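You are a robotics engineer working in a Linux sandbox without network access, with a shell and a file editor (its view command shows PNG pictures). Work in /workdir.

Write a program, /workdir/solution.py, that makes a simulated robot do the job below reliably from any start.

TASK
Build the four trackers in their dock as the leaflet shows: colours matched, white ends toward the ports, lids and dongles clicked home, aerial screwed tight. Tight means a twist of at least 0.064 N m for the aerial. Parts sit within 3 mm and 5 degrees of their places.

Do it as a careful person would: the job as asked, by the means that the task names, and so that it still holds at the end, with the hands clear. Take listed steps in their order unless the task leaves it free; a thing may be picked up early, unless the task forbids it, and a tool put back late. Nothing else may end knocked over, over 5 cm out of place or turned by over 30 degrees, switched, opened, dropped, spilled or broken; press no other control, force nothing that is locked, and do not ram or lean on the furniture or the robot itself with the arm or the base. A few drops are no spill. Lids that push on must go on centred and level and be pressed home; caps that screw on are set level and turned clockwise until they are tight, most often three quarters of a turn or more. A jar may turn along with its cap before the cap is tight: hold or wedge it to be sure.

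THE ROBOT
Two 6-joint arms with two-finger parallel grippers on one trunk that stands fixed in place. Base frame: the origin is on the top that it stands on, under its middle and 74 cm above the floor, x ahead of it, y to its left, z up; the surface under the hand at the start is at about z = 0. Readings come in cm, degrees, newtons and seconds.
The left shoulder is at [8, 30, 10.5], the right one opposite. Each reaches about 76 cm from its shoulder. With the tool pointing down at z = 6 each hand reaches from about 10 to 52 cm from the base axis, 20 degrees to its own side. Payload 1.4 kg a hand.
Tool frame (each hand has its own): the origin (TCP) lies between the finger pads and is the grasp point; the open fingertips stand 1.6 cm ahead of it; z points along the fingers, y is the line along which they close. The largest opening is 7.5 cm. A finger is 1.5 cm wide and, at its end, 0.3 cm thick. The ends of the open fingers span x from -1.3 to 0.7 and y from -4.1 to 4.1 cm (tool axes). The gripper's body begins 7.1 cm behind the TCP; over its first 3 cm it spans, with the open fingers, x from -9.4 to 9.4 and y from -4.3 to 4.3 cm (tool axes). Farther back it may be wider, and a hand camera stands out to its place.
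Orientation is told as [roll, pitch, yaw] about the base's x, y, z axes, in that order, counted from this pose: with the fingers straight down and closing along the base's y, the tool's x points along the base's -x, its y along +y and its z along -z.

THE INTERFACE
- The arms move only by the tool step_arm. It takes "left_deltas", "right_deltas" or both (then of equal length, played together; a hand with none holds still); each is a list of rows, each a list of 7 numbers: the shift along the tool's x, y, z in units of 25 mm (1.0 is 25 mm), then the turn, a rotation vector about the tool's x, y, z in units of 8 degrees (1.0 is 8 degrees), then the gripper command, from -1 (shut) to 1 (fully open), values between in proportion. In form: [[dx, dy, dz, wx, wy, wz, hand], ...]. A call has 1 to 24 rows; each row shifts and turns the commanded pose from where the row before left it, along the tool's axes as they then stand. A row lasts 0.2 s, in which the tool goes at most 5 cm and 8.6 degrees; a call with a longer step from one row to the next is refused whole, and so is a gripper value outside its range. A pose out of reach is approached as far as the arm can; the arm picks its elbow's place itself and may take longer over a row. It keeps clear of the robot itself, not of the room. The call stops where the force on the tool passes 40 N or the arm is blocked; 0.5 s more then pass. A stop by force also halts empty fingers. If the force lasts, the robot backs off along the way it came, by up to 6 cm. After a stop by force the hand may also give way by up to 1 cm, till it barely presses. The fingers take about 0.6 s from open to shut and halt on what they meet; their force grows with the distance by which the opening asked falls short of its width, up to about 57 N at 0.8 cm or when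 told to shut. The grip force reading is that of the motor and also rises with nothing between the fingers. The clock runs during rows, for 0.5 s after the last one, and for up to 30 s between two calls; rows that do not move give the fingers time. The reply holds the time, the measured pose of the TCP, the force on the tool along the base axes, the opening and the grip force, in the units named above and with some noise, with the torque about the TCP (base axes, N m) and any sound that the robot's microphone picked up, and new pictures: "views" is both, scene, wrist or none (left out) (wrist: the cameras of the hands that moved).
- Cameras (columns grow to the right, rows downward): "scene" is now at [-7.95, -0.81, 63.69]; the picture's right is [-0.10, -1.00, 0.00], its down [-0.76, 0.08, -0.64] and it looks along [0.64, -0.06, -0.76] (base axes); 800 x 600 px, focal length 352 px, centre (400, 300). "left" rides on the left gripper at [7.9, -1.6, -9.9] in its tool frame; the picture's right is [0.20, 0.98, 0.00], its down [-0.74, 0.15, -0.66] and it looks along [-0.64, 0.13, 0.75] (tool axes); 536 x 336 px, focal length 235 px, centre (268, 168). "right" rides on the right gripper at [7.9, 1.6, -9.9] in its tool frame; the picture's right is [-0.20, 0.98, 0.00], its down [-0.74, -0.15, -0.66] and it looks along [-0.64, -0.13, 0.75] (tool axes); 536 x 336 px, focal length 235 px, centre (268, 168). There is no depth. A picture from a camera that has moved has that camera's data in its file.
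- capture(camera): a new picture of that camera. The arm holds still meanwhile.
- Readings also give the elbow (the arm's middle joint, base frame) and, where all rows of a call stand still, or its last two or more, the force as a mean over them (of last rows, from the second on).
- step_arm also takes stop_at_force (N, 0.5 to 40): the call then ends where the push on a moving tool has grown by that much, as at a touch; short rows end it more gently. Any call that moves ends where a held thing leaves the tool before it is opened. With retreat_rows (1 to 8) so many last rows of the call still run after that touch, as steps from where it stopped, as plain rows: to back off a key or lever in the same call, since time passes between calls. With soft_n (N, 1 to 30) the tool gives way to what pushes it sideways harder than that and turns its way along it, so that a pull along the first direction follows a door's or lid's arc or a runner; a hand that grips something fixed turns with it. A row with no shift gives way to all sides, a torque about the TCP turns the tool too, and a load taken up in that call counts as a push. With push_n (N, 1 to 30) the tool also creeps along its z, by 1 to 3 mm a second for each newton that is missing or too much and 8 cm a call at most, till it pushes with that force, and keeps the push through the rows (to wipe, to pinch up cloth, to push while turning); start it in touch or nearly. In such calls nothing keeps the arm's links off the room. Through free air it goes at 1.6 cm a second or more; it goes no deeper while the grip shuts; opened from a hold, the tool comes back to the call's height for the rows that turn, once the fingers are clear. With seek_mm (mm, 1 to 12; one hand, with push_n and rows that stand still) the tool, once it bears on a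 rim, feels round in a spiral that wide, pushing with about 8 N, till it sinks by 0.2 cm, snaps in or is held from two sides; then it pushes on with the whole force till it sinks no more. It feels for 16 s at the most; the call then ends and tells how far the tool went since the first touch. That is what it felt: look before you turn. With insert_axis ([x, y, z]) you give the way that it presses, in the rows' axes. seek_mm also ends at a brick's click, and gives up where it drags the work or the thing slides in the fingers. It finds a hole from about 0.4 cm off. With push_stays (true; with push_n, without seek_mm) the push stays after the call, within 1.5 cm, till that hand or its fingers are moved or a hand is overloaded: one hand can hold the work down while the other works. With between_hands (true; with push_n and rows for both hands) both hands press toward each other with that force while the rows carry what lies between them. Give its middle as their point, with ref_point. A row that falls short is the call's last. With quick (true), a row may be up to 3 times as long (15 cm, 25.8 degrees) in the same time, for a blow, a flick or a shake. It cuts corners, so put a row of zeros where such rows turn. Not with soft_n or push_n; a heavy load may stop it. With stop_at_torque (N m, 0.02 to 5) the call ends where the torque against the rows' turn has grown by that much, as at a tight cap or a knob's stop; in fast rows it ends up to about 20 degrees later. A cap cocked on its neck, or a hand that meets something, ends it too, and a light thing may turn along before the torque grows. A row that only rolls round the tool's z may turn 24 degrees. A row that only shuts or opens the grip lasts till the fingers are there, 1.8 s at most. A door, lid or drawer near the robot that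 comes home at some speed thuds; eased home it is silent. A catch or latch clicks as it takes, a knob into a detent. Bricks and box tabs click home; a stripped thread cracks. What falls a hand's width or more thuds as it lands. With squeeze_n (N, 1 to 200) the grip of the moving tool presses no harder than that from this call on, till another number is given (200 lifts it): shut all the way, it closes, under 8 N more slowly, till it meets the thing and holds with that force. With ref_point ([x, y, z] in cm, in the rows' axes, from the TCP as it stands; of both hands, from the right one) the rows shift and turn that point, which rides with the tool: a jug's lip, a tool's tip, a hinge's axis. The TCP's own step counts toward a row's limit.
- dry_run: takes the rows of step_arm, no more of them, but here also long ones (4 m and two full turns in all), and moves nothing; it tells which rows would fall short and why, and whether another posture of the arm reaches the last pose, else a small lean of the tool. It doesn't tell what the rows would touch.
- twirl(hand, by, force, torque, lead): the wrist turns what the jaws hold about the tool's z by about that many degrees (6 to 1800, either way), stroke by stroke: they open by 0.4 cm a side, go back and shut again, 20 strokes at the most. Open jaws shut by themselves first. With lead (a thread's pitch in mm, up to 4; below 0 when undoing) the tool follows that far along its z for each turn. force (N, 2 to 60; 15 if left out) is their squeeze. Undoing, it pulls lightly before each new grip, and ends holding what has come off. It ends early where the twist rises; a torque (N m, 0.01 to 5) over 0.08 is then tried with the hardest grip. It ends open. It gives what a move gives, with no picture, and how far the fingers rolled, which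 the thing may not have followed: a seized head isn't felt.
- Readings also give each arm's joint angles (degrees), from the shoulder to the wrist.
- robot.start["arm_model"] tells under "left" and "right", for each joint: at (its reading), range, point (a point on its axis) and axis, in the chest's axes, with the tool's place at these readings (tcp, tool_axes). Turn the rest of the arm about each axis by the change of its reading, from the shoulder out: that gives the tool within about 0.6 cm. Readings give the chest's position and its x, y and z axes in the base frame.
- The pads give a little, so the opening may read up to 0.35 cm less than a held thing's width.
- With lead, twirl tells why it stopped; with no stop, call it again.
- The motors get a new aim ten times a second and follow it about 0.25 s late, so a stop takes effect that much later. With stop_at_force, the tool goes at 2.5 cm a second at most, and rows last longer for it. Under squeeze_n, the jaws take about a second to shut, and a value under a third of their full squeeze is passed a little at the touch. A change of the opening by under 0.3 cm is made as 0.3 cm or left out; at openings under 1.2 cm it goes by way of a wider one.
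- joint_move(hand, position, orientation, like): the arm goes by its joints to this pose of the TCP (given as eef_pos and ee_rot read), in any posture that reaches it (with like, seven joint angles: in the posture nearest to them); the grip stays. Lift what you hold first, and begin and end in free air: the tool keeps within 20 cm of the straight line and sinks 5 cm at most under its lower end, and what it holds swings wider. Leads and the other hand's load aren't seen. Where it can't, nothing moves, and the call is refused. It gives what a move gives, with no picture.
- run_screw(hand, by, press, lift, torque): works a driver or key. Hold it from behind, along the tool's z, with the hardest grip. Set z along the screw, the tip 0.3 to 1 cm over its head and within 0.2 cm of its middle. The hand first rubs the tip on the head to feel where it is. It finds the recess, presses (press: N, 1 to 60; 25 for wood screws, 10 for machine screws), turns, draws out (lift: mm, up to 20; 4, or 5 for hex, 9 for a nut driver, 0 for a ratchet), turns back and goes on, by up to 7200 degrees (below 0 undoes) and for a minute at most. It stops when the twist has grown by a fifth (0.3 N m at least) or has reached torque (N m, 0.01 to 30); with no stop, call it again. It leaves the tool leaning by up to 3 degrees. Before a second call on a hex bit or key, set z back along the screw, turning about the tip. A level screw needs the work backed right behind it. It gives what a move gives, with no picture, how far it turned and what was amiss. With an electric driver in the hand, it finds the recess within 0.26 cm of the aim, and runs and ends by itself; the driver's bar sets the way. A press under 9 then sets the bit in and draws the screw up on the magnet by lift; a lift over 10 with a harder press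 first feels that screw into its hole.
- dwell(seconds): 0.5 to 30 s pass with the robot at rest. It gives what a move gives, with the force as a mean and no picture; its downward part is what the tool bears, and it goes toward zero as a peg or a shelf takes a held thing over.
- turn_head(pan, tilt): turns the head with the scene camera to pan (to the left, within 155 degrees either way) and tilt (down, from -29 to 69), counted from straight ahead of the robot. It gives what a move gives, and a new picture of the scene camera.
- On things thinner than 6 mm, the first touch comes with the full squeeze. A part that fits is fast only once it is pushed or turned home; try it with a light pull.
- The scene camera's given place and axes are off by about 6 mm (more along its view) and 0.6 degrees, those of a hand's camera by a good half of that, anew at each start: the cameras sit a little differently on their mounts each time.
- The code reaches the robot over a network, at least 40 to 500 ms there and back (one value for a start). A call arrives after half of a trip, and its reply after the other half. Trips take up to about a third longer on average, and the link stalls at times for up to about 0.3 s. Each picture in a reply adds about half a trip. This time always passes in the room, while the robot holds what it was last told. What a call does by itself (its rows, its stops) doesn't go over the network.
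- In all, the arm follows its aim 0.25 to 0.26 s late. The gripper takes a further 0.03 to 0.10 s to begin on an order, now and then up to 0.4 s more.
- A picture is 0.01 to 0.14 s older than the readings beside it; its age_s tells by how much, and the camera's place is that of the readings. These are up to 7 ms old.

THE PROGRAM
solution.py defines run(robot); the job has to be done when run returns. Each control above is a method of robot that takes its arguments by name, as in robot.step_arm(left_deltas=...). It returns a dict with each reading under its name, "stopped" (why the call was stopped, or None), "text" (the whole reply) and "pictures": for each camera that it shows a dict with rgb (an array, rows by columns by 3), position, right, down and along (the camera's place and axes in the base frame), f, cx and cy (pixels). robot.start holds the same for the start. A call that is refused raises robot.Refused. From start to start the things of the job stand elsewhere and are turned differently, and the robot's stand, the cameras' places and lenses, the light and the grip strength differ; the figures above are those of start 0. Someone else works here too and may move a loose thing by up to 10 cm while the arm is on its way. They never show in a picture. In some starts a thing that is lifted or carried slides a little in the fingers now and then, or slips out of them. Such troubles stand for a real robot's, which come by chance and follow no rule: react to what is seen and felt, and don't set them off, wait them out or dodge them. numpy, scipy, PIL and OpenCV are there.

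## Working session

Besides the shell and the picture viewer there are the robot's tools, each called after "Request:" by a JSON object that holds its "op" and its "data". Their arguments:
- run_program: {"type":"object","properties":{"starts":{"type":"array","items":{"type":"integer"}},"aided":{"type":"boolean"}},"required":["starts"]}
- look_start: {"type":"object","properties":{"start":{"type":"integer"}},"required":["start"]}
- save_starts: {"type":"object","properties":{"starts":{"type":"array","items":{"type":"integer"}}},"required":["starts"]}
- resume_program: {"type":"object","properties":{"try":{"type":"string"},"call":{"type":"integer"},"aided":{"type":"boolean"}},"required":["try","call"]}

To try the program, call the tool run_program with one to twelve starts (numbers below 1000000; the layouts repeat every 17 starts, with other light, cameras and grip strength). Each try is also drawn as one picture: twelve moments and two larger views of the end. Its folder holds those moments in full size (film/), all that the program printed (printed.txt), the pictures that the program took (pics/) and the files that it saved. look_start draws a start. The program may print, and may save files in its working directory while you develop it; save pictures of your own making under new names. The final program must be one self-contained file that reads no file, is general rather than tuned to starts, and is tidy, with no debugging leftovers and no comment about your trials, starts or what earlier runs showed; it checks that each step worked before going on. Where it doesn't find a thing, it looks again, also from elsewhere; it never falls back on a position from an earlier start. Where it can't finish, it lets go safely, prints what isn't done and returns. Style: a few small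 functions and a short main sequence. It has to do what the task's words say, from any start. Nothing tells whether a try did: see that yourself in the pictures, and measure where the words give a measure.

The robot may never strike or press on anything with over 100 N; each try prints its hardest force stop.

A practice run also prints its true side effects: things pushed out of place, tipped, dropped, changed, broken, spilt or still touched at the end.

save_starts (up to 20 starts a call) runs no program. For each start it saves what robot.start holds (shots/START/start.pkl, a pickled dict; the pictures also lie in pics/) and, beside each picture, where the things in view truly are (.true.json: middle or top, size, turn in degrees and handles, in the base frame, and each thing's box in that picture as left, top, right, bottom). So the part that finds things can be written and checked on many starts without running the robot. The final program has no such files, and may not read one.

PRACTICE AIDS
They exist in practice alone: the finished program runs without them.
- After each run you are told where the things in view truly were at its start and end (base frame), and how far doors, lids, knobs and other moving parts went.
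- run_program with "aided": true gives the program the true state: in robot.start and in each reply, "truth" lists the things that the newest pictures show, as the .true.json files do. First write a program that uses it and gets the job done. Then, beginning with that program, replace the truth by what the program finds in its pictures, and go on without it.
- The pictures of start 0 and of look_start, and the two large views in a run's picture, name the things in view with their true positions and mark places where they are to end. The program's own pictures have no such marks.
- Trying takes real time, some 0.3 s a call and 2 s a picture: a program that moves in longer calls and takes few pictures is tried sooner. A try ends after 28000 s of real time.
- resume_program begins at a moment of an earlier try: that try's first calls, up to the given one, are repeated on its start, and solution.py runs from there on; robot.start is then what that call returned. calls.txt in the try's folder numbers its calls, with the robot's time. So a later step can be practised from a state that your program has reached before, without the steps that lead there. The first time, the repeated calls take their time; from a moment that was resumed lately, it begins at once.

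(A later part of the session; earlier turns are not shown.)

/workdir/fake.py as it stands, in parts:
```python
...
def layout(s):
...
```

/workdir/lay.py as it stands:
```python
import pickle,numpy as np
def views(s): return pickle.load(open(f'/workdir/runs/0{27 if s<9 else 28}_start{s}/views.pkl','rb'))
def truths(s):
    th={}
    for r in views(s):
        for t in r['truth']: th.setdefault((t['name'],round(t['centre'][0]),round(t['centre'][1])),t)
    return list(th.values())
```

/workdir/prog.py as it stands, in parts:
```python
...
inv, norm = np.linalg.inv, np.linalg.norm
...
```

```bash
cd /workdir; cat src/7_work.py; cat dbg.py
```

```text
# ---------------------------------------------------------------- Handling a part

FIRM, LIGHT = 45, 3  # squeezes: to carry a part, and to let it turn between the pads
SLIM = 'aerial', 'dongle'  # a picture does not tell well how far away these are


def approach(cell, name, place):
    """Plans a move and brings its hand over the part, till a look from there bears the plan out."""
    for _ in range(6):
        move = plan(cell, cell.find(name), place)
        arm, (spare, high) = move.arm, berth(move.thing)
        cell.park(but=arm)
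        cell.notice(arm.travel(arm.over(move.thing.T @ move.grasp.T, high), move.grasp.width + spare, look=True), 28)
        for thing in cell.loose:
            distance, angle = apart(thing.T, move.thing.T)
            if thing.name == name and distance < 1.5 and angle < 15 and thing.quality > .55:
                if pick_effort(arm, thing, move.grasp, cell.obstacles(arm, but=thing)) < NEVER:
                    return move._replace(thing=thing)
    raise Trouble('it is never where it was seen')


def straddle(cell, arm, thing, grasp):
    """Lowers the open fingers around a part, by a close look. Gives the part's pose."""
    shot, _ = arm.hover(shift(z=1.6) @ thing.T @ grasp.T)
    seen = recognise(shot, thing.name, thing.T, doubt(.35, .35, .08, .5, .5, 2), cell.around(thing))
    if seen.quality < .35 or apart(seen.T, thing.T)[1] > 15:
        raise Trouble('it is not under the hand')
    arm.land(seen.T @ grasp.T)
    return seen.T


def take(cell, move):
    arm, grasp, square = move.arm, move.grasp, move.final if move.aside else move.grasp
    T = straddle(cell, arm, move.thing, grasp)
    arm.grip(0, squeeze_n=FIRM)
    if not (.7 * square.width if move.aside else square.width - .45) < arm.read('width') < grasp.width + .25:
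        raise Trouble('the fingers did not close on it')
    offset = vector(inv(arm.tool()) @ T @ grasp.T) * [1, 0, 1, 0, 1, 0]
    arm.held = Thing(move.thing.name, pose(offset) @ inv(square.T))
    cell.loose.remove(move.thing)
    arm.rise(3.5)


def release(arm, spare, high):
    """Takes the load off the hand, opens it and lifts it clear. Gives the picture from there."""
    arm.play((arm.reading(), 2))
    arm.held = None
    arm.grip(arm.read('width') + .2 + spare)
    return arm.rise(high, look=True)


def set_down(cell, arm, T):
    """Puts the held part on the table."""
    thing, tool = Thing(arm.held.name, T), T @ inv(arm.held.T)
    arm.travel(arm.over(tool, 3.3))
    legs, lag = arm.descent(shift(z=.3) @ tool)
    arm.play(*legs, (arm.solve(tool, [0, 0, -1.5], T[:3, 3]) + lag, 3))
    cell.loose.append(thing)
    release(arm, *berth(thing))


def refit(cell, arm, shot, dock, guesses):
    """Fits the held part from each guess (a pose, its covariance, its pivot and a handicap). Tells how well the best agrees."""
    model, others = arm.held.model, [(DOCK, dock), *((thing.model, thing.T) for thing in cell.assembly(dock))]
    fits = [(*fit_model(shot, model, T, spread, others, pivot)[:2], handicap) for T, spread, pivot, handicap in guesses]
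    T, agreed, _ = max(fits, key=lambda found: found[1] - found[2], default=(None, 0, 0))
    if agreed > .45:
        arm.held = Thing(arm.held.name, inv(arm.tool()) @ T)
    return agreed


def check_grip(arm):
    if arm.read('width') < .6:
        raise Trouble('it has slipped from the fingers')


def sight(cell, arm, shot):
    """Finds the dock in a hand's picture, and how the part lies in the fingers. Gives the dock's pose."""
    check_grip(arm)
    dock = cell.sight_dock(shot, [Thing(arm.held.name, arm.tool() @ arm.held.T)])
    if dock is None:
        raise Trouble('the dock is not where it was')
    T, pads = arm.tool() @ arm.held.T, arm.tool() @ PAD
    ray = np.r_[unit(PAD[:3, 3] - arm.mount[:3, 3]), 0, 0, 0]
    flat = np.eye(6) - .9 * np.outer(ray, ray) * (arm.held.kind in SLIM)
    guesses = (T, flat @ doubt(.1, .03, .1, .7, 1.5, .7) @ flat, pads, 0), (T, doubt(.4, .04, .4, 1, 7, 1), pads, .08)
    if refit(cell, arm, shot, dock, guesses) < .35 and arm.held.kind != 'dongle':
        raise Trouble('it is not to be seen in the fingers')
    return dock


def gauge(cell, arm, tilts, level):
    """Finds how a slim part lies in the fingers, by the level in the dock's frame that its foot stands on, if any."""
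    shot = arm.play((arm.command, 1), look=True)
    check_grip(arm)
    part, tool, guesses = arm.held, arm.tool(), []
    dock = cell.sight_dock(shot, [Thing(part.name, tool @ part.T)])
    dock, sole = cell.dock if dock is None else dock, CORNERS[::2] * [*SEATS[part.kind].corner, part.model.half[2]]
    for tilt in tilts:
        T = tool @ about(PAD[:3, 3], turn('y', tilt_of(part.T) - tilt)) @ part.T
        height = apply(inv(dock) @ T, sole)[:, 2].min()
        if level is None:
            guesses.append((T, doubt(.3, .04, .3, 1, 7, 1), tool @ PAD, 0))
        elif abs(height - level) < .9:
            T = shift(z=level - height) @ T
            foot = shift(*apply(T, sole.mean(0))) @ turn('z', yaw_of(tool))
            guesses.append((T, doubt(.35, .04, .03, 1, 7, 1), foot, abs(height - level) / 8))
    return refit(cell, arm, shot, dock, guesses) > .45


def stand_up(cell, move):
    """Swings a dongle's plug down: it is held lightly and pushed against the side of the dock."""
    arm, end = move.arm, move.final.tilt
    for _ in range(4):
        start, found = tilt_of(arm.held.T), plan_swing(cell, move, arm.held.T)
        if not found:
            break
        wall, poses = found
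        out = wall[:3, 1]
        arm.travel(arm.over(shift(*1.5 * out) @ poses[0], 3.5))
        arm.land(shift(*.6 * out) @ poses[0])
        arm.grip(0, squeeze_n=LIGHT)
        arm.play(*((arm.solve(T, -1.3 * out, apply(T, PAD[:3, 3])), 3) for T in poses), lenient=True)
        for _ in range(10):
            short = (arm.tool() @ PAD - poses[-1] @ PAD)[:3, 3] @ out
            if short < .12:
                break
            arm.play((arm.solve(shift(*-max(.8 * short, .25) * out) @ arm.tool(arm.command)), 2))
        arm.grip(0, squeeze_n=FIRM)
        arm.play((arm.solve(shift(*2 * out + [0, 0, .5]) @ poses[-1]), 4))
        touching = arm.touch_down()
        if not gauge(cell, arm, start + np.linspace(.3, 1.3, 10) * (end - start), -DOCK_TOP if touching else None):
            raise Trouble('it is not to be seen in the fingers')
        arm.rise(4)
        tilt = tilt_of(arm.held.T)
        tool = shift(z=SEATS['dongle'].rest) @ cell.dock @ move.goal @ grasp_of(move.thing, move.final.yaw, tilt).T
        if touching and (abs(tilt - end) < 7 or abs(tilt - end) < 16 and effort(arm, tool, cell.obstacles(arm), move.grasp.width, 3) < 9):
            return
    raise Trouble('it does not stand up in the fingers')


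# ---------------------------------------------------------------- Fitting a part into the dock

def cornered(part, foot, signs, offset, height, tilted):
    """The tool's pose for a held part, off its place and dipped toward one corner of its foot."""
    corner = np.array(SEATS[part.kind].corner)
    lean = tilted * signs * (corner != 0) * np.minimum(14, 5.4 / np.maximum(abs(corner), .1))
    dip = about([*signs * abs(corner), 0], turn('y', lean[0]) @ turn('x', -lean[1]))
    return foot @ shift(*offset * signs * np.sign(corner), height) @ dip @ shift(z=part.model.half[2]) @ inv(part.T)


def feel_in(cell, arm, place, lag):
    """Dips one corner of the held part over the rim, works it into that corner and levels it. Tells if it sank in.

    The pushes go along x and y by turns: a slanting one would stick on the first wall that it meets.
    """
    part, seat = arm.held, SEATS[arm.held.kind]
    foot, depth = place @ shift(z=seat.rest - part.model.half[2]), seat.rim - seat.rest
    blocks, width, options = cell.obstacles(arm), arm.read('width'), []
    pushes = [(3.5, 0, 4), (3.5, 0, 1), (0, 0, 2), (0, 3.5, 4), (0, 3.5, 1), (0, 0, 2)] * 2 * any(seat.corner)
    stages = [(-.25, depth - .2, 1, [0, 0, -2.5], 3), *((0, depth - .2, 1, [x, y, -2.5], rows) for x, y, rows in pushes),
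              (0, depth - .2, 0, [.7, .7, -3], 5), (0, 0, 0, [0, 0, -4], 3)]
    for signs in grid((-1, 1), (-1, 1)):
        axes = foot[:3, :3] * [*signs * np.sign(seat.corner), 1]
        legs = [(arm.solve(cornered(part, foot, signs, *where), axes @ force, foot[:3, 3]) + lag, rows)
                for *where, force, rows in stages]
        start, room = cornered(part, foot, signs, -.25, depth + .1, 1), min(arm.self_clearance(q, width) for q, _ in legs[:7])
        cost = effort(arm, shift(z=-.3) @ start, blocks, width, 1.7) + 20 * max(0, .9 - room)
        options.append((cost + cell.whim(), arm.descent(start, lag)[0] + legs))
    arm.play(*min(options, key=lambda option: option[0])[1], lenient=True)
    miss = (inv(place) @ arm.tool() @ part.T)[:3, 3]
    return norm(miss[:2]) < .3 and miss[2] - seat.rest < max(.25, depth / 2)


def click_home(cell, arm, place):
    """Presses the held part down, a little harder each time, till it is heard to snap in."""
    tool = arm.tool()
    for force in SEATS[arm.held.kind].push + np.arange(0, 13, 4):
        if 'snap' not in cell.sounds:
            arm.play((arm.solve(tool, [0, 0, -force], place[:3, 3]), 5), lenient=True)
    arm.play((arm.solve(tool), 4))
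    return 'snap' in cell.sounds


def insert(cell, arm, goal, click):
    """Brings the held part to its goal in the dock and lets go of it there. Gives the picture from above it."""
    seat, cell.sounds = SEATS[arm.held.kind], ''
    dock = sight(cell, arm, arm.travel(arm.over(cell.dock @ goal @ inv(arm.held.T), seat.rim + 2.5), look=True))
    for tries in range(7):
        lag = None
        for _ in range(2):
            shot, lag = arm.hover(shift(z=seat.rim + .7) @ dock @ goal @ inv(arm.held.T), lag)
            dock = sight(cell, arm, shot)
        sunk = feel_in(cell, arm, dock @ goal @ shift(*rng.normal(0, .03 * max(0, tries - 1), 2)), lag)
        if sunk and (not click or click_home(cell, arm, dock @ goal)):
            return release(arm, seat.spare, berth(arm.held)[1] - 1.5)
        if not sunk and arm.held.kind in SLIM:
            gauge(cell, arm, tilt_of(arm.held.T) + np.arange(-14, 15, 7), seat.z + seat.rim - arm.held.model.half[2])
        cell.setbacks += 1
        arm.play((arm.reading(), 2))
        dock = sight(cell, arm, arm.rise(seat.rim + 1.5, look=True))
    raise Trouble('it does not go in')


def inspect(cell, shot, name, goal):
    """Looks at a part that was put into the dock. Gives it as a loose thing if it is not seated."""
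    dock = cell.sight_dock(shot, [Thing(name, cell.dock @ goal)])
    thing = Thing(name, (cell.dock if dock is None else dock) @ goal)
    T, agreed, _ = fit_model(shot, thing.model, thing.T, doubt(.15, .15, .15, 2, 2, 2), cell.around(thing))
    distance, angle = apart(T, thing.T)
    return Thing(name, T) if agreed > .5 and (distance > .4 or angle > 5) else None


def install(cell, name, place):
    """Fetches a part and fits it, by way of other places where one grasp cannot do it."""
    for _ in range(8):
        move = approach(cell, name, place)
        take(cell, move)
        if move.aside:
            set_down(cell, move.arm, move.goal)
            continue
        if move.grasp.tilt != move.final.tilt:
            stand_up(cell, move)
        home = apart(move.goal, place)[0] < 1
        shot = insert(cell, move.arm, move.goal, click=home and SEATS[name[0]].push > 0)
        astray = inspect(cell, shot, name, move.goal)
        if home and not astray:
            return cell.fitted.append(Thing(name, move.goal))
        cell.loose.append(astray or Thing(name, cell.dock @ move.goal))
    raise Trouble('it does not get to its place')


def tighten(cell):
    """Screws the aerial down till the wrist feels twice the twist that is asked for."""
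    aerial, options = cell.assembly()[0], []
    for arm in cell.arms:
        blocks = cell.obstacles(arm)
        costs = [pick_effort(arm, aerial, grasp_of(aerial, yaw, 0), blocks) for yaw in range(0, 360, 15)]
        options += [(np.roll(costs, -i + 5)[:11].sum() + 9 * costs[i] + cell.whim(), arm, 15 * i) for i in range(24)]
    _, arm, yaw = min(options, key=lambda option: option[0])
    grasp, (spare, high) = grasp_of(aerial, yaw, 0), berth(aerial)
    cell.park(but=arm)
    cell.sight_dock(arm.travel(arm.over(aerial.T @ grasp.T, high), grasp.width + spare, look=True))
    straddle(cell, arm, cell.assembly()[0], grasp)
    for _ in range(4):
        stopped = cell.call('twirl', hand=arm.name, by=720, force=20, torque=.13, lead=.7)['stopped']
        if stopped and 'rose to the torque' in stopped:
            break
    arm.anchor()
    arm.grip(grasp.width + spare)
    arm.rise(high)
    if not stopped or 'rose to the torque' not in stopped:
        raise Trouble('the aerial does not come tight')


# ---------------------------------------------------------------- The job

def recover(cell):
    """Frees the hands, puts down what they hold, and parks the arms."""
    for arm in cell.arms:
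        if abs(arm.command - PARK).max() > 4:
            if arm.held and arm.read('width') > .6:
                arm.rise(2.5)
                set_down(cell, arm, parking_spot(cell, arm))
            elif arm.tool()[2, 3] < 14:
                release(arm, 1, 4)
        arm.held = None
    cell.park()


def parking_spot(cell, arm):
    thing, blocks = Thing(arm.held.name, arm.tool() @ arm.held.T), cell.obstacles(arm)
    for T in free_spots(cell, thing):
        if effort(arm, T @ inv(arm.held.T), blocks, arm.read('width') + 1.4, 5) < 15:
            return T
    raise Trouble('there is no room to put it down')


def persist(cell, step, *arguments):
    """Does a step; after a mishap, looks at the table anew and tries again."""
    for attempts_left in range(5, -1, -1):
        try:
            return step(cell, *arguments)
        except Trouble as trouble:
            if not attempts_left:
                raise
            print(f'Trying again: {trouble}.')
            cell.setbacks += 1
            recover(cell)
            cell.survey()


def get_ready(cell):
    """Parks the arms, and learns where the things and the hands truly are."""
    for arm in cell.arms:
        arm.play((np.r_[arm.command[0], PARK[1], arm.command[2:]], 2), (PARK, 2))
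    cell.survey()
    for arm in cell.arms:
        persist(cell, Cell.calibrate, arm)
    cell.park()
    cell.survey()
    persist(cell, Cell.take_stock)


def run(robot):
    cell = Cell(robot)
    todo = [AERIAL, *product(('shell', 'battery', 'lid', 'dongle'), BAYS)]
    try:
        get_ready(cell)
        cramped = lambda colour: norm(abs(apply(cell.dock, [BAYS.get(colour, 0), PORT_Y, 0])[:2] - [6, 0]) - [0, 30])
        todo.sort(key=lambda job: (list(SEATS).index(job[0]), cramped(job[1])))
        while todo:
            kind, colour = todo[0]
            cell.setbacks = 0
            persist(cell, install, (kind, colour) if (kind, colour) in STOCK else (kind, None), place_of(kind, colour))
            if kind == 'aerial':
                persist(cell, tighten)
            todo.pop(0)
        cell.park()
    except Trouble as trouble:
        print(f'Stopped, because {trouble}. Not done:', ', '.join(f'{colour or "the"} {kind}' for kind, colour in todo))
        try:
            recover(cell)
        except Trouble as trouble:
            print(f'The arms stay where they are, because {trouble}.')
"""development wrapper: logs what prog does to o.txt, keeps checkpoints and overlays"""
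import sys,os,time,pickle,traceback,builtins
os.environ['OMP_NUM_THREADS']='1'
import prog
from prog import *
np.set_printoptions(precision=2,suppress=True,linewidth=200)
OUT=open('o.txt','w',buffering=1); S={'n':0,'cell':None,'truth':[],'im':0,'depth':0,'pic':0,'t0':time.time()}
SKIP=('left_','right_','time','chest','head','left joints','right joints')
def say(*a): builtins.print('%4d %5.0f'%(S['n'],S['cell'].reply['time'] if S['cell'] else 0)+' '*S['depth'],*a,file=OUT)
def pr(*a): say('PRINT',*a); builtins.print(S['n'],*a)
prog.print=pr
def err(A,B):
    v=vector(inv(A)@B); return 'mm %s deg %s'%(np.round(v[:3]*10,1).tolist(),np.degrees(v[3:]).round(1).tolist())
def truth(name,T):
    L=[t for t in S['truth'] if name[0] in t['name'] and 'holder' not in t['name'] and (not name[1] or name[1] in t['name'])]
    return min(L,key=lambda t:norm(np.array(t['centre'])-T[:3,3]),default=None)
def tdock():
    d=[t for t in S['truth'] if 'dock' in t['name']]
    if d: S['dock']=shift(*d[0]['centre'][:2],2.5)@turn('z',d[0]['yaw'])
    return S.get('dock')
def vs(name,T):
    t=truth(name,T)
    return 'no truth' if t is None else 'true-est %s yaw %.0f/%.0f tilt %s'%(((np.array(t['centre'])-T[:3,3])*10).round(1).tolist(),t['yaw'],yaw_of(T),t['tilt'])
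def indock(name,goal):
    D=tdock()
    if D is None: return 'no truth'
    t=truth(name,D@goal)
    return 'no truth' if t is None else 'TRUE off %s yaw %.0f tilt %s'%(((apply(inv(D),t['centre'])-goal[:3,3])*10).round(1).tolist(),(t['yaw']-yaw_of(D@goal)+180)%360-180,t['tilt'])
def overlay(shot,items,tag,crop=True):
    im=np.uint8(np.clip(shot.rgb*170*(.6+.4*shot.free[...,None]),0,255)); sc=2
    im=cv2.resize(im,None,fx=sc,fy=sc,interpolation=cv2.INTER_CUBIC)
    for k,(m,T) in enumerate(items):
        try: P=expected_edges(shot,m,T,[])[0]
        except Exception: continue
        for u,v in (shot.pixels(P)+.5)*sc-.5: cv2.circle(im,(int(round(u)),int(round(v))),1,[(255,0,255),(0,255,255)][k>0],-1)
    S['im']+=1; cv2.putText(im,'%d %s'%(S['im'],tag),(8,26),0,.9,(0,0,255),2); os.makedirs('ov',exist_ok=True)
    cv2.imwrite('ov/%03d.jpg'%S['im'],im[...,::-1],[1,80]); return 'im%d'%S['im']
def keep(tag,shot,**k):
    cam=shot.camera; shot.camera=None; os.makedirs('sh',exist_ok=True)
    d=dict(shot.__dict__); d['rgb']=np.float16(d['rgb']); d['free']=np.uint8(d['free']); del d['tone']
    pickle.dump((tag,d,k),open('sh/%03d.pkl'%(S['im']),'wb')); shot.camera=cam
def wrap(owner,name,before=None,after=None):
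    f=getattr(owner,name)
    def g(*a,**k):
        x=before(*a,**k) if before else None; S['depth']+=1
        try: r=f(*a,**k)
        except Trouble as e:
            S['depth']-=1; say('!!',name,e); raise
        S['depth']-=1
        if after: after(r,x,*a,**k)
        return r
    setattr(owner,name,g)
def a_call(r,x,c,control,**k):
    S['n']+=1; S['cell']=c
    if r.get('truth'): S['truth']=r['truth']
    t=[l for l in r['text'].split('\n') if not l.startswith(SKIP)]
    if (t and control!='turn_head' and any('picture' not in l for l in t)) or r['stopped']: say('>',control,r['stopped'],t,{h:r[h+'_force'] for h in SIDE if h+'_deltas' in k})
wrap(Cell,'call',None,a_call)
def b_sd(c,shot,others=()): return c.belief.copy(),getattr(c,'dock',None)
def a_sd(r,x,c,shot,others=()):
    if r is None: say('dock not seen',overlay(shot,[(DOCK,c.dock)],'nodock')); keep('dock',shot,dock=c.dock)
    elif VERB: say('dock resid',err(c.dock,r),'step %.2f'%norm(c.belief-x[0]))
wrap(Cell,'sight_dock',b_sd,a_sd)
def a_survey(r,x,c,*a,**k):
    D=tdock(); say('survey',len(c.loose),'dock',err(D,c.dock) if D is not None else '', ' '.join('%s%s:%.2f'%((t.name[1] or '')[:1],t.kind[:3],t.quality) for t in c.loose))
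wrap(Cell,'survey',None,a_survey)
wrap(Cell,'calibrate',lambda c,a:say('calibrate',a.name),lambda r,x,c,a:say('calibrated',(c.belief*UNKNOWN)[9:].reshape(2,18)[int(a.side<0)]))
def names(c): return ' '.join('%s%s:%.2f'%((t.name[1] or '')[:1],t.kind[:3],t.quality) for t in c.loose)
wrap(Cell,'explore',lambda c:say('explore; lacks',[n for n in STOCK if c.lacks(n,SURE)]),lambda r,x,c:say('explored',len(c.loose),names(c)))
def a_notice(r,x,c,shot,reach):
    if reach<50:
        say('notice',overlay(shot,[(t.model,t.T) for t in c.loose if norm(t.T[:3,3]-shot.T[:3,3])<reach],'notice'),'gone',[(t.name,t.T[:2,3].round()) for t in x if all(norm(t.T[:3,3]-u.T[:3,3])>2 or t.name!=u.name for u in c.loose)],'new',[(t.name,t.T[:2,3].round(),round(t.quality,2)) for t in c.loose if all(norm(t.T[:3,3]-u.T[:3,3])>2 or t.name!=u.name for u in x)])
wrap(Cell,'notice',lambda c,*a:list(c.loose),a_notice)
wrap(prog,'wander',lambda *a:time.time(),lambda r,x,*a:say('wander %.1fs'%(time.time()-x),np.round(r).tolist()))
def a_plan(m,x,c,things,place): say('plan %.1fs'%(time.time()-x),m.arm.name,m.thing.name,m.thing.T[:3,3].round(1),'q%.2f'%m.thing.quality,'yaw',m.grasp.yaw,'tilt',m.grasp.tilt,m.final.tilt,'cost %.1f'%m.cost,'ASIDE' if m.aside else '','SLANT' if m.grasp.width>m.final.width+.01 else '',m.goal[:2,3])
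wrap(prog,'plan',lambda *a:time.time(),a_plan)
def a_str(T,x,c,arm,thing,grasp): say('straddle moved',err(thing.T,T),vs(thing.name,T),'landed',err(T@grasp.T,arm.tool()))
wrap(prog,'straddle',None,a_str)
def a_rec(r,x,shot,name,T,cov,others=()):
    who=sys._getframe(2).f_code.co_name
    if who in('straddle','inspect'):
        say(who,'q%.2f'%r.quality,err(T,r.T),overlay(shot,[(r.model,r.T)],who))
        if KEEP: keep(who,shot,name=name,T=T,cov=cov,others=[(next((n for n in MODELS if MODELS[n] is m),'dock'),X) for m,X in others],truth=S['truth'])
wrap(prog,'recognise',None,a_rec)
wrap(prog,'take',None,lambda r,x,c,m:say('took w %.2f of %.2f'%(m.arm.read('width'),m.grasp.width),m.arm.read('grip_force')))
def a_refit(r,x,c,arm,shot,D,guesses):
    who=sys._getframe(2).f_code.co_name; T=arm.tool()@arm.held.T; t=truth(arm.held.name,T); TD=tdock()
    rel='' if t is None or TD is None else 'true-est in dock %s tilt %s/%.0f'%(((apply(inv(TD),t['centre'])-apply(inv(D),T[:3,3]))*10).round(1).tolist(),t['tilt'],np.degrees(np.arccos(T[2,2].clip(-1,1))))
    say(who,'%.2f'%r,'LOW' if r<=.45 else '',err(x,arm.held.T),rel,overlay(shot,[(arm.held.model,T),(DOCK,D)],who),'held %s tilt %.0f'%(arm.held.T[:3,3],tilt_of(arm.held.T)) if who=='gauge' else '')
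    if KEEP: keep(who,shot,name=arm.held.name,held=x,tool=arm.tool(),dock=D,fitted=[(t.name,t.T) for t in c.fitted],guesses=guesses,truth=S['truth'])
wrap(prog,'refit',lambda c,arm,*a:arm.held.T,a_refit)
wrap(prog,'sight'); wrap(prog,'gauge'); wrap(prog,'stand_up'); wrap(prog,'approach')
wrap(Arm,'touch_down',lambda a:S['n'],lambda r,x,a:say('touch',r,S['n']-x))
wrap(prog,'feel_in',None,lambda r,x,c,arm,place,lag:say('feel_in',r,err(place,arm.tool()@arm.held.T)))
wrap(prog,'click_home',lambda c,a,p:S['n'],lambda r,x,c,arm,place:say('click',r,S['n']-x-1,err(place,arm.tool()@arm.held.T)))
wrap(prog,'inspect',None,lambda r,x,c,shot,name,goal:say('INSPECT',name,'ASTRAY' if r else 'ok',indock(name,goal)))
wrap(prog,'set_down',lambda c,a,T:say('set down',T[:3,3]))
wrap(prog,'recover',lambda c:say('recover'))
wrap(prog,'tighten',lambda c:say('tighten'))
def state(c):
    d={k:v for k,v in c.__dict__.items() if k not in('robot','reply','arms','loose','fitted')}
    return d,[{k:v for k,v in a.__dict__.items() if k!='cell'} for a in c.arms],[[(t.name,t.T,t.quality) for t in L] for L in(c.loose,c.fitted)],S['n']
def b_install(c,name,place):
    say('=== install',name,place[0,3],'real %.0fs'%(time.time()-S['t0'])); os.makedirs('ck',exist_ok=True); pickle.dump(state(c),open('ck/%d.pkl'%S['n'],'wb'))
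    if STOP and STOP(c,name): raise SystemExit
wrap(prog,'install',b_install)
def restore(robot,path):
    d,arms,(loose,fitted),S['n']=pickle.load(open(path,'rb')); c=Cell.__new__(Cell); c.__dict__.update(d,robot=robot,reply=robot.start,arms=[],loose=[Thing(*t) for t in loose],fitted=[Thing(*t) for t in fitted])
    for a in arms:
        x=Arm.__new__(Arm); x.__dict__.update(a,cell=c,balls=hand_balls(a['name'])); c.arms.append(x)
    S['cell']=c; return c
VERB,KEEP,STOP=False,False,None
def main(robot,resume=None,first=None):
    try:
        if resume:
            c=restore(robot,resume); prog.get_ready=lambda cell:None; C=prog.Cell
            class Fake(C):
                def __new__(k,r): return c
            prog.Cell=Fake; inst=prog.install; done={tuple(t.T[:3,3].round(1)) for t in c.fitted}
            prog.install=lambda cell,name,place: None if tuple(place[:3,3].round(1)) in done else inst(cell,name,place)
            if done: prog.tighten=lambda cell:None
            if first: first(c)
        prog.run(robot)
    except SystemExit: pass
    except Exception: pr(traceback.format_exc()[-900:])
    say('END real %.0fs'%(time.time()-S['t0'])); builtins.print('calls',S['n'],'fitted',len(S['cell'].fitted),'real %.0fs'%(time.time()-S['t0']))
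```

```bash
cd /workdir; cat fn.sh; . ./fn.sh; grep -n -E "slip|left the|PRINT|!!|===" runs/044_start224/o.txt | cut -c1-220 | head -70
```

```text
f () 
{ 
    awk -v a=$2 -v b=$3 '$1>=a && $1<=b' runs/$1/o.txt | grep -v "dock resid" | sed 's/  */ /g; s/np.float64//g; s/array//g' | cut -c1-${4:-210}
}
25:  29   107 === install ('aerial', None) 0.0 real 61s
31:  36   134  > step_arm stopped in row 17 (right hand): the held thing left the tool; the commanded pose is now the measured one ['stopped in row 17 (right hand): the held thing left the tool; the commanded pose is now
32:  37   135 !! install the right arm stopped: stopped in row 17 (right hand): the held thing left the tool; the commanded pose is now the measured one
33:  37   135 PRINT Trying again: the right arm stopped: stopped in row 17 (right hand): the held thing left the tool; the commanded pose is now the measured one.
39:  43   151 === install ('aerial', None) 0.0 real 90s
60:  66   295 === install ('shell', 'red') -10.5 real 144s
82:  85   349 === install ('shell', 'yellow') -3.5 real 171s
88:  96   374   > step_arm stopped in row 4 (left hand): the held thing left the tool; the commanded pose is now the measured one ['stopped in row 4 (left hand): the held thing left the tool; the commanded pose is now th
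89:  97   375  !! take the left arm stopped: stopped in row 4 (left hand): the held thing left the tool; the commanded pose is now the measured one
90:  97   375 !! install the left arm stopped: stopped in row 4 (left hand): the held thing left the tool; the commanded pose is now the measured one
91:  97   375 PRINT Trying again: the left arm stopped: stopped in row 4 (left hand): the held thing left the tool; the commanded pose is now the measured one.
98: 107   400 === install ('shell', 'yellow') -3.5 real 199s
160: 166   593 !! install it does not go in
161: 166   593 PRINT Trying again: it does not go in.
168: 178   620 === install ('shell', 'yellow') -3.5 real 322s
174: 187   646  > step_arm stopped in row 3 (left hand): the held thing left the tool; the commanded pose is now the measured one ['stopped in row 3 (left hand): the held thing left the tool; the commanded pose is now th
175: 188   646 !! install the left arm stopped: stopped in row 3 (left hand): the held thing left the tool; the commanded pose is now the measured one
176: 188   646 PRINT Trying again: the left arm stopped: stopped in row 3 (left hand): the held thing left the tool; the commanded pose is now the measured one.
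182: 197   668 === install ('shell', 'yellow') -3.5 real 346s
204: 220   733 === install ('shell', 'green') 3.5 real 372s
219: 235   776 === install ('shell', 'blue') 10.5 real 390s
234: 252   819 === install ('battery', None) -10.5 real 409s
239: 259   836   > step_arm stopped in row 4 (right hand): the held thing left the tool; the commanded pose is now the measured one ['stopped in row 4 (right hand): the held thing left the tool; the commanded pose is now
240: 260   837  !! take the right arm stopped: stopped in row 4 (right hand): the held thing left the tool; the commanded pose is now the measured one
241: 260   837 !! install the right arm stopped: stopped in row 4 (right hand): the held thing left the tool; the commanded pose is now the measured one
242: 260   837 PRINT Trying again: the right arm stopped: stopped in row 4 (right hand): the held thing left the tool; the commanded pose is now the measured one.
248: 269   857 === install ('battery', None) -10.5 real 434s
263: 282   905 === install ('battery', None) -3.5 real 454s
269: 289   919  > step_arm stopped in row 7 (right hand): the held thing left the tool; the commanded pose is now the measured one ['stopped in row 7 (right hand): the held thing left the tool; the commanded pose is now 
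270: 290   920 !! install the right arm stopped: stopped in row 7 (right hand): the held thing left the tool; the commanded pose is now the measured one
271: 290   920 PRINT Trying again: the right arm stopped: stopped in row 7 (right hand): the held thing left the tool; the commanded pose is now the measured one.
277: 299   941 === install ('battery', None) -3.5 real 477s
292: 313   986 === install ('battery', None) 3.5 real 495s
307: 329  1026 === install ('battery', None) 10.5 real 514s
329: 357  1098 === install ('lid', None) -10.5 real 545s
346: 372  1134 === install ('lid', None) -3.5 real 565s
363: 387  1172 === install ('lid', None) 3.5 real 585s
380: 404  1214 === install ('lid', None) 10.5 real 607s
397: 424  1256 === install ('dongle', 'red') -10.5 real 629s
417: 464  1337 === install ('dongle', 'yellow') -3.5 real 668s
418: 464  1337   !! plan no arm can bring it to its place
419: 464  1337  !! approach no arm can bring it to its place
420: 464  1337 !! install no arm can bring it to its place
421: 464  1337 PRINT Trying again: no arm can bring it to its place.
427: 473  1360 === install ('dongle', 'yellow') -3.5 real 684s
430: 474  1374   !! plan no arm can bring it to its place
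431: 474  1374  !! approach no arm can bring it to its place
432: 474  1374 !! install no arm can bring it to its place
433: 474  1374 PRINT Trying again: no arm can bring it to its place.
438: 483  1396    PRINT py", line 660, in find_things
```

```bash
cd /workdir; cat tg.py; cat tp3.py; cat dev_solution.py; cat mk.sh ed.py m.py; ls runs/044_start224 runs/044_start224/film; tail -30 runs/044_start224/o.txt | cut -c1-260
```

```text
import sys,pickle
from prog import *
import prog
from vis import save
np.set_printoptions(precision=2,suppress=True,linewidth=200)
def load(run,i):
    tag,d,k=pickle.load(open(f'/workdir/runs/{run}/sh/{i:03d}.pkl','rb')); s=Shot.__new__(Shot); s.__dict__.update(d)
    s.rgb=np.float32(s.rgb); s.free=np.float32(s.free); s.tone=tone(s.rgb); return tag,s,k
def show(s,items,sc=6,half=45):
    c=s.pixels(items[0][1][:3,3]); x0,y0=np.clip((c-half).astype(int),0,None)
    im=cv2.resize(np.uint8(np.clip(s.rgb*170*(.7+.3*s.free[...,None]),0,255))[y0:y0+2*half,x0:x0+2*half],None,fx=sc,fy=sc,interpolation=cv2.INTER_CUBIC)
    for m,T in items:
        for u,v in (s.pixels(expected_edges(s,m,T,[])[0])-[x0,y0]+.5)*sc-.5: cv2.circle(im,(int(round(u)),int(round(v))),2,(255,0,255),-1)
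    return im
if __name__=='__main__':
    tag,s,k=load(sys.argv[1],int(sys.argv[2])); m=MODELS[k['name']]; D=k['dock']; oth=[(DOCK,D)]+[(MODELS[n],D@T) for n,T in k['fitted']]; ims=[]
    for T,sp,pv in k['guesses']:
        F,a,_=fit_model(s,m,T,sp,oth,pv); print('%.0f -> %.0f agreed %.2f moved %.2f'%(tilt_of(inv(k['tool'])@T),tilt_of(inv(k['tool'])@F),a,apart(F,T)[0]),(inv(k['tool'])@F)[:3,3]); ims.append(show(s,[(m,F)],4))
    save(ims,'v/a.png',4)
from tp1 import *
import prog
class FCell(Cell):
    def __init__(c,s):
        c.dock,c.leaflet,out=layout(s); c.arms=[FArm(c,n) for n in SIDE]; c.loose=[Thing(n,T) for n,T in out]; c.fitted=[]; c.setbacks=0
def why(c,th,place,e,L):
    t=th[0]; print('  FAIL',t.name,t.T[:3,3].round(1),round(yaw_of(t.T)),e)
    if 'way' in str(e):
        tb=e.__traceback__
        while tb.tb_next: tb=tb.tb_next
        f=tb.tb_frame.f_locals; a=f['self']; print('   ',f['ends'].round(),[a.tool(q)[:3,3].round() for q in f['ends']],f['least'],a.held is not None, [round(slack(q)) for q in f['ends']]); return
    ends=endings(c,t,place); print('    ends',len(ends),[(m.arm.name[0],m.final.yaw,m.final.tilt,m.grasp.tilt,round(m.cost)) for m in ends[:5]])
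    near=sorted((round(float(distances(t.T[None,:3,3],np.array(o.blocks())).min()),1),o.kind) for o in c.loose if o is not t)[:3]; print('    near',near,'leaf',apply(inv(c.leaflet),t.T[:3,3]).round(1),'dock',apply(inv(c.dock),t.T[:3,3]).round(1))
    sp,high=berth(t)
    for a in c.arms:
        B=c.obstacles(a,t); o=[]
        for g in (upright_grasps(t) if t.T[2,2]>.7 else lying_grasps(t)):
            Q=[a.solve(shift(z=z)@t.T@g.T) for z in(0,.7,high/2,high)]
            if slack(Q[0])>-3: o.append('%d,%d:%.0f/%.0f/%.1f/%.1f'%(g.yaw,g.tilt,slack(Q[0]),slack(Q[3]),a.clearance(Q[0],B,g.width+sp),min(a.clearance(q,B,g.width+sp) for q in Q[1:])))
        if o: print('    ',a.name,*o[:26])
def sim(s,verbose=False):
    c=FCell(s); o=[]; t0=time.time(); hi=0
    def go(arm,h,T,op):
        nonlocal hi
        for a in c.arms:
            if a is not arm and abs(a.command-PARK).max()>1: a.route(PARK,a.opening,1.5); a.command=PARK.copy()
        q=arm.over(T,h); p=arm.route(q,op,1.5); arm.command=q; arm.opening=op; hi=max(hi,len(p)); return len(p)
    for kind in SEATS:
        cols=[None] if kind=='aerial' else sorted(BAYS,key=lambda k:norm(abs(apply(c.dock,[BAYS[k],4.4,0])[:2]-[6,0])-[0,30]))
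        for col in cols:
            name=(kind,col if kind in('shell','dongle') else None); place=place_of(kind,col); txt=''
            try:
                for stage in range(4):
                    th=[t for t in c.loose if t.name==name]
                    if not th: txt='absent'; break
                    m=plan(c,th,place); sp,high=berth(m.thing)
                    n1=go(m.arm,high,m.thing.T@m.grasp.T,m.grasp.width+sp); c.loose.remove(m.thing); m.arm.held=Thing(name,inv((m.final if m.aside else m.grasp).T)); m.arm.opening=m.grasp.width
                    if m.grasp.tilt!=m.final.tilt:
                        wall,poses=plan_swing(c,m,inv(m.grasp.T)); go(m.arm,3.5,shift(*1.5*wall[:3,1])@poses[0],m.grasp.width); m.arm.command=m.arm.over(poses[-1],3.5); m.arm.held=Thing(name,inv(m.final.T))
                    G=m.goal if m.aside else c.dock@m.goal
                    n2=go(m.arm,3.3,G@m.final.T,m.grasp.width); m.arm.held=None; m.arm.command=m.arm.over(G@m.final.T,high)
                    txt+="~"*bool(m.grasp.width>m.final.width+.01)
                    txt+='%s%d%s(%.0f)'%(m.arm.name[0].upper() if m.aside else m.arm.name[0],m.grasp.tilt,'>%d'%m.final.tilt if m.final.tilt!=m.grasp.tilt else '',m.cost)
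                    if not m.aside and norm(m.goal[:3,3]-place[:3,3])<.1: c.fitted.append(Thing(name,place)); break
                    c.loose.append(Thing(name,G)); txt+='+'
            except Trouble as e:
                txt+='!!'+str(e)[:22]; 
                if verbose: why(c,th,place,e,locals())
                for a in c.arms: a.held=None; a.command=PARK.copy()
            o.append(txt)
        o.append('|')
    print(s,'%.0fs'%(time.time()-t0),*o,flush=True)
if __name__=='__main__':
    for s in list(map(int,sys.argv[1:])) or range(17): sim(s,True)
import sys
sys.path.insert(0, '/workdir')
import dbg
dbg.VERB, dbg.KEEP = True, True
def run(robot):
    dbg.main(robot)
#!/bin/bash
cd /workdir && cat src/[1-9]_*.py > prog.py
def sub(f,a,b,n=1):
    s=open('/workdir/src/'+f).read(); assert s.count(a)>=1,(f,a); assert n!=1 or s.count(a)==1,(f,a,s.count(a)); open('/workdir/src/'+f,'w').write(s.replace(a,b))
def between(f,a,b,new):
    s=open('/workdir/src/'+f).read(); i=s.index(a); j=s.index(b,i) if b else len(s); open('/workdir/src/'+f,'w').write(s[:i]+new+s[j:])
G,TH,V,A,C,P,W='1_geometry.py','2_things.py','3_vision.py','4_arm.py','5_cell.py','6_plan.py','7_work.py'
import sys,cv2,numpy as np
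"""m.py run cols scale ids... -> v/a.png"""
run,cols,sc=sys.argv[1],int(sys.argv[2]),float(sys.argv[3]); import glob
d=glob.glob(f'/workdir/runs/{run}*')[0]
ims=[cv2.resize(cv2.imread(f'{d}/ov/{int(i):03d}.jpg'),None,fx=sc,fy=sc,interpolation=cv2.INTER_AREA) for i in sys.argv[4:]]
from vis import save
save([i[...,::-1] for i in ims],'/workdir/v/a.png',cols)
runs/044_start224:
calls.txt
ck
film
film.png
o.txt
ov
pics
printed.txt
sh
solution.py

runs/044_start224/film:
00_0s.png
01_84s.png
02_174s.png
03_566s.png
04_657s.png
05_829s.png
06_903s.png
07_937s.png
08_1104s.png
09_1354s.png
10_1388s.png
11_1397s.png
 473  1360   plan 2.6s right ('dongle', 'yellow') [ 67.  -31.7   0.5] q0.86 yaw 0 tilt -38 -38 cost 42.4 ASIDE SLANT [42. -3.]
 474  1374   notice im116 gone [] new []
 474  1374   !! plan no arm can bring it to its place
 474  1374  !! approach no arm can bring it to its place
 474  1374 !! install no arm can bring it to its place
 474  1374 PRINT Trying again: no arm can bring it to its place.
 474  1374 recover
 483  1396  dock resid mm [-0.0, 0.0, -0.0] deg [0.1, 0.0, 0.0] step 0.01
 483  1396  dock resid mm [-0.0, -0.0, -0.1] deg [0.1, -0.1, 0.0] step 0.01
 483  1396  dock resid mm [-0.0, 0.1, 0.2] deg [0.1, 0.0, 0.0] step 0.01
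 483  1396    PRINT py", line 660, in find_things
    thing = explain(view, cells, names, tumbled)
  File "/workdir/prog.py", line 642, in explain
    things = [(recognise(view.shot, name, T, doubt(.25, .25, .12, .7, .7, 5)), unusual)
               ~~~~~~~~~^^^^^^^^^^^^^^^^^^^^^^^^^^^^^^^^^^^^^^^^^^^^^^^^^^^^^
  File "/workdir/dbg.py", line 46, in g
    try: r=f(*a,**k)
           ~^^^^^^^^
  File "/workdir/prog.py", line 550, in recognise
    return Thing(name, T, np.sqrt(agreed) * likeness(shot, model, T))
                                            ~~~~~~~~^^^^^^^^^^^^^^^^
  File "/workdir/prog.py", line 519, in likeness
    free = sample(shot.free, uv)[0] > .99
           ~~~~~~^^^^^^^^^^^^^^^
  File "/workdir/prog.py", line 366, in sample
    flat = uv.reshape(-1, uv.shape[-2], 2).astype(np.float32)
           ~~~~~~~~~~^^^^^^^^^^^^^^^^^^^^^
ValueError: cannot reshape array of size 0 into shape (0,2)

 483  1396    END real 704s
```

```bash
cd /workdir; . ./fn.sh; f 044_start224 424 474 250; cat tp1.py fake.py; python3 - <<'E'
from fake import *
import numpy as np
for s in range(17):
    d,l,out=layout(s)
    far=sorted([(round(float(np.linalg.norm(abs(T[:2,3]-[6,0])-[0,30])),1),n[0],T[:2,3].round(1).tolist()) for n,T in out])[::-1][:3]
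    print(s,far)
E
```

```text
 424 1256 INSPECT ('lid', None) ok TRUE off [-0.3, 1.5, -0.0] yaw 0 tilt 0
 424 1256 === install ('dongle', 'red') -10.5 real 629s
 424 1256 plan 0.3s right ('dongle', 'red') [ 57.3 -44.4 0.6] q0.67 yaw 90 tilt 66 0 cost 4.6 [-10.5 4.4]
 425 1261 notice im110 gone [] new []
 426 1264 straddle q0.64 mm [1.3, 0.3, -1.0] deg [0.0, -0.5, -0.0] im111
 432 1270 straddle moved mm [1.3, 0.3, -1.0] deg [0.0, -0.5, -0.0] true-est [-10.9, 0.8, -0.5] yaw -124/-123 tilt 90 landed mm [-1.1, -0.0, -1.9] deg [-0.5, -1.2, -0.1]
 434 1273 took w 1.73 of 1.78 42.2
 450 1300 touch True 8
 451 1301 gauge 0.63 mm [-0.2, -7.4, 18.7] deg [-59.1, -0.0, 0.1] true-est in dock [-1.1, -0.3, -0.0] tilt 5/5 im112 held [0.69 0.02 2.13] tilt 6
 454 1312 sight 0.87 mm [0.1, -0.1, 0.1] deg [-0.3, -0.1, 0.0] true-est in dock [-0.1, 0.9, 0.0] tilt 1/0 im113 
 455 1315 sight 1.00 mm [0.1, 0.0, 0.0] deg [-0.0, -0.2, 0.0] true-est in dock [-0.3, 0.9, 0.1] tilt 0/0 im114 
 456 1317 sight 1.00 mm [-0.0, 0.0, -0.0] deg [0.1, 0.0, -0.1] true-est in dock [-0.3, 0.8, 0.2] tilt 1/0 im115 
 458 1328 feel_in True mm [-0.4, 0.7, 5.3] deg [0.4, 0.2, 0.1]
 460 1332 > step_arm None ['heard: snap'] {'right': [0.1, 0.7, 14.3]}
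 461 1333 click True 2 mm [-1.3, -1.0, 0.5] deg [0.4, 0.8, 0.4]
 464 1337 INSPECT ('dongle', 'red') ok TRUE off [-1.2, 0.1, -0.0] yaw 0 tilt 0
 464 1337 === install ('dongle', 'yellow') -3.5 real 668s
 464 1337 !! plan no arm can bring it to its place
 464 1337 !! approach no arm can bring it to its place
 464 1337 !! install no arm can bring it to its place
 464 1337 PRINT Trying again: no arm can bring it to its place.
 464 1337 recover
 473 1360 survey 4 dock mm [2.9, 2.0, 0.0] deg [0.0, 0.0, 0.9] gdon:0.86 ydon:0.86 rac:0.83 bdon:0.81
 473 1360 === install ('dongle', 'yellow') -3.5 real 684s
 473 1360 plan 2.6s right ('dongle', 'yellow') [ 67. -31.7 0.5] q0.86 yaw 0 tilt -38 -38 cost 42.4 ASIDE SLANT [42. -3.]
 474 1374 notice im116 gone [] new []
 474 1374 !! plan no arm can bring it to its place
 474 1374 !! approach no arm can bring it to its place
 474 1374 !! install no arm can bring it to its place
 474 1374 PRINT Trying again: no arm can bring it to its place.
 474 1374 recover
import sys,time
from fake import *
class FArm(Arm):
    def __init__(s,cell,name):
        s.cell,s.name,s.side,s.balls=cell,name,SIDE[name],hand_balls(name); s.command,s.opening,s.held=PARK.copy(),7.5,None; s.refused=[]; s.assume(np.zeros(18))
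    def reading(s): return s.command
def blocks_of(W,L,things):
    return np.array(STAND+[block(W@shift(z=-1.25),[14.46,6.485,1.25]),block(L@BOARD@shift(0,15.3,-3),[21,15.3,3]),block(L@shift(0,31),[150,10,90])]+[b for t in things for b in t.blocks()])
def ok(arm,tool,blocks,op,high=5):
    qs=[arm.solve(shift(z=z)@tool) for z in(0,.7,2.5,high)]
    sl=min(map(slack,qs))
    if sl<3: return None
    if arm.clearance(qs[0],blocks,op)<-.02: return None
    c=min(arm.clearance(q,blocks,op) for q in qs[1:])
    return (sl,c) if c>.15 else None
arms=[FArm(None,n) for n in SIDE]
if __name__=='__main__':
  for s in range(17):
    W,L,out=layout(s)
    th=[Thing(('aerial',None),W@shift(0,4.4,4.25))]+[Thing(('lid',None),W@shift(x,-2.2,1.8)) for x in BAYS.values()]+[Thing(('shell','red'),W@shift(x,-2.2,.43)) for x in BAYS.values()]
    B=blocks_of(W,L,th); line=[]
    for c,x in BAYS.items():
        r={}
        for a in arms:
            for yaw in(90,270):
                for t in range(-25,26,5):
                    tool=W@shift(x,4.4,1.3+.6+1.25)@turn('z',yaw)@DOWN@turn('y',t)@inv(TIP)
                    k=ok(a,tool,B,2.1,4)
                    if k: r.setdefault((a.name[0],yaw),[]).append(t)
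        big=[(k,[t for t in v if abs(t)>=55]) for k,v in r.items()]
        camup=[k[0]+str(k[1]) for k,v in big if any(t<0 for t in v)]; camdn=[k[0]+str(k[1]) for k,v in big if any(t>0 for t in v)]
        line.append(c[0]+' '+' '.join('%s%d[%d,%d]'%(k[0],k[1]//180,min(v),max(v)) for k,v in r.items() if min(map(abs,v))<=25))
    print(s,round(yaw_of(W)),' | '.join(line))
  print((DOWN@turn('y',30)@MOUNT['left'])[:3,3])
"""offline layouts for the planner"""
import pickle,os
from prog import *
from lay import *
from tv2 import tname
import tv2
def layout(s):
    f=f'/workdir/v/lay{s}.pkl'
    if not os.path.exists(f):
        from tv1 import shot_of
        keep=tv2.run(s); th=truths(s); out=[]
        for t in th:
            n=tname(t)
            if n:
                T=shift(*t['centre'])@turn('z',t['yaw'])
                if n[0]=='dongle': T=T@(turn('x',90) if t['centre'][2]<.8 else turn('x',90)@turn('z',90))
                out.append((n,T))
        for k in keep:
            if k.quality>.6 and sum(n==k.name for n,_ in out)<STOCK[k.name] and all(norm(T[:2,3]-k.T[:2,3])>3.5 or n!=k.name for n,T in out): out.append((k.name,k.T))
        d=[t for t in th if 'dock' in t['name']][0]; W=shift(*d['centre'][:2],2.5)@turn('z',d['yaw'])
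        l=[t for t in th if t['name']=='leaflet']
        if l: L=shift(*l[0]['centre'][:2])@turn('z',l[0]['yaw'])@shift(0,-9.65)
        else: L=max([find_leaflet(shot_of(views(s)[i])) for i in(4,5,6)],key=lambda x:x[1])[0]
        pickle.dump((W,L,out),open(f,'wb'))
    return pickle.load(open(f,'rb'))
if __name__=='__main__':
    for s in range(17):
        W,L,out=layout(s); print(s,len(out),W[:2,3],round(yaw_of(W)),L[:2,3].round(),round(yaw_of(L)))
0 [(55.0, 'lid', [60.3, -38.8]), (49.2, 'lid', [49.0, -54.0]), (48.0, 'shell', [44.8, 1.7])]
1 [(54.2, 'lid', [60.2, -29.1]), (49.8, 'shell', [54.4, 41.6]), (45.2, 'lid', [44.8, -6.9])]
2 [(51.9, 'battery', [56.0, 43.9]), (45.7, 'dongle', [46.8, -9.5]), (43.6, 'lid', [48.8, -21.8])]
3 [(61.1, 'aerial', [66.7, -36.6]), (60.6, 'dongle', [66.6, -32.4]), (59.2, 'rack', [65.0, -34.4])]
4 [(48.7, 'aerial', [39.9, -64.9]), (47.7, 'rack', [40.9, -62.5]), (47.5, 'battery', [44.7, -2.4])]
5 [(55.7, 'dongle', [49.5, -64.8]), (47.6, 'dongle', [48.7, -51.0]), (45.2, 'battery', [50.5, 21.9])]
6 [(48.6, 'dongle', [50.8, -48.8]), (45.3, 'shell', [48.2, 13.5]), (45.2, 'shell', [41.2, 1.6])]
7 [(59.3, 'dongle', [65.1, -25.3]), (54.6, 'aerial', [59.6, -40.4]), (54.1, 'rack', [59.4, -38.6])]
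8 [(55.4, 'shell', [59.0, 14.0]), (54.4, 'dongle', [54.9, -53.9]), (48.0, 'dongle', [48.4, -52.5])]
9 [(53.7, 'shell', [57.9, 16.3]), (48.0, 'shell', [53.9, 26.3]), (45.8, 'lid', [46.0, -7.6])]
10 [(53.9, 'dongle', [52.7, -56.9]), (53.7, 'dongle', [39.4, -72.0]), (46.1, 'battery', [50.4, 17.6])]
11 [(56.9, 'lid', [61.2, -16.3]), (49.9, 'shell', [49.5, 54.4]), (45.0, 'lid', [51.0, -30.4])]
12 [(61.3, 'lid', [61.4, -56.3]), (55.0, 'dongle', [42.7, -71.0]), (50.1, 'shell', [53.0, 12.7])]
13 [(52.6, 'lid', [47.5, -62.3]), (50.8, 'shell', [52.1, 8.6]), (45.8, 'dongle', [47.9, -48.4])]
14 [(53.3, 'lid', [41.2, -70.0]), (53.0, 'lid', [50.8, -58.4]), (46.3, 'battery', [47.8, 10.0])]
15 [(57.9, 'dongle', [50.9, -66.5]), (51.8, 'dongle', [52.5, -52.9]), (50.5, 'lid', [40.2, -67.2])]
16 [(58.9, 'lid', [61.4, -49.9]), (49.8, 'shell', [52.2, 11.3]), (48.1, 'battery', [47.3, -5.4])]
```

```bash
cd /workdir; python3 m.py 044_start224 1 1 116; python3 tp3.py 3 7
```

```text
3 31s r-38(14) | l-16(5) ~R8(25)+r-8(1) r-16(2) r0(0) | r0(0) r0(0) r-8(2) L8(5)+l0(0) | r0(0) r0(0) r-8(1) r-16(5) | r66>0(5) ~R-38(36)+r66>0(5) r-90>0(7) r66>0(5) |
7 14s r-24(6) | l-8(1) r8(5) r0(0) L8(1)+r0(0) | r0(0) r0(0) r8(1) r8(8) | r0(0) l0(0) r-8(1) r-16(2) | r-66>0(5) r78>0(6) R-31(15)+r78>0(6) r66>0(5) |
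```

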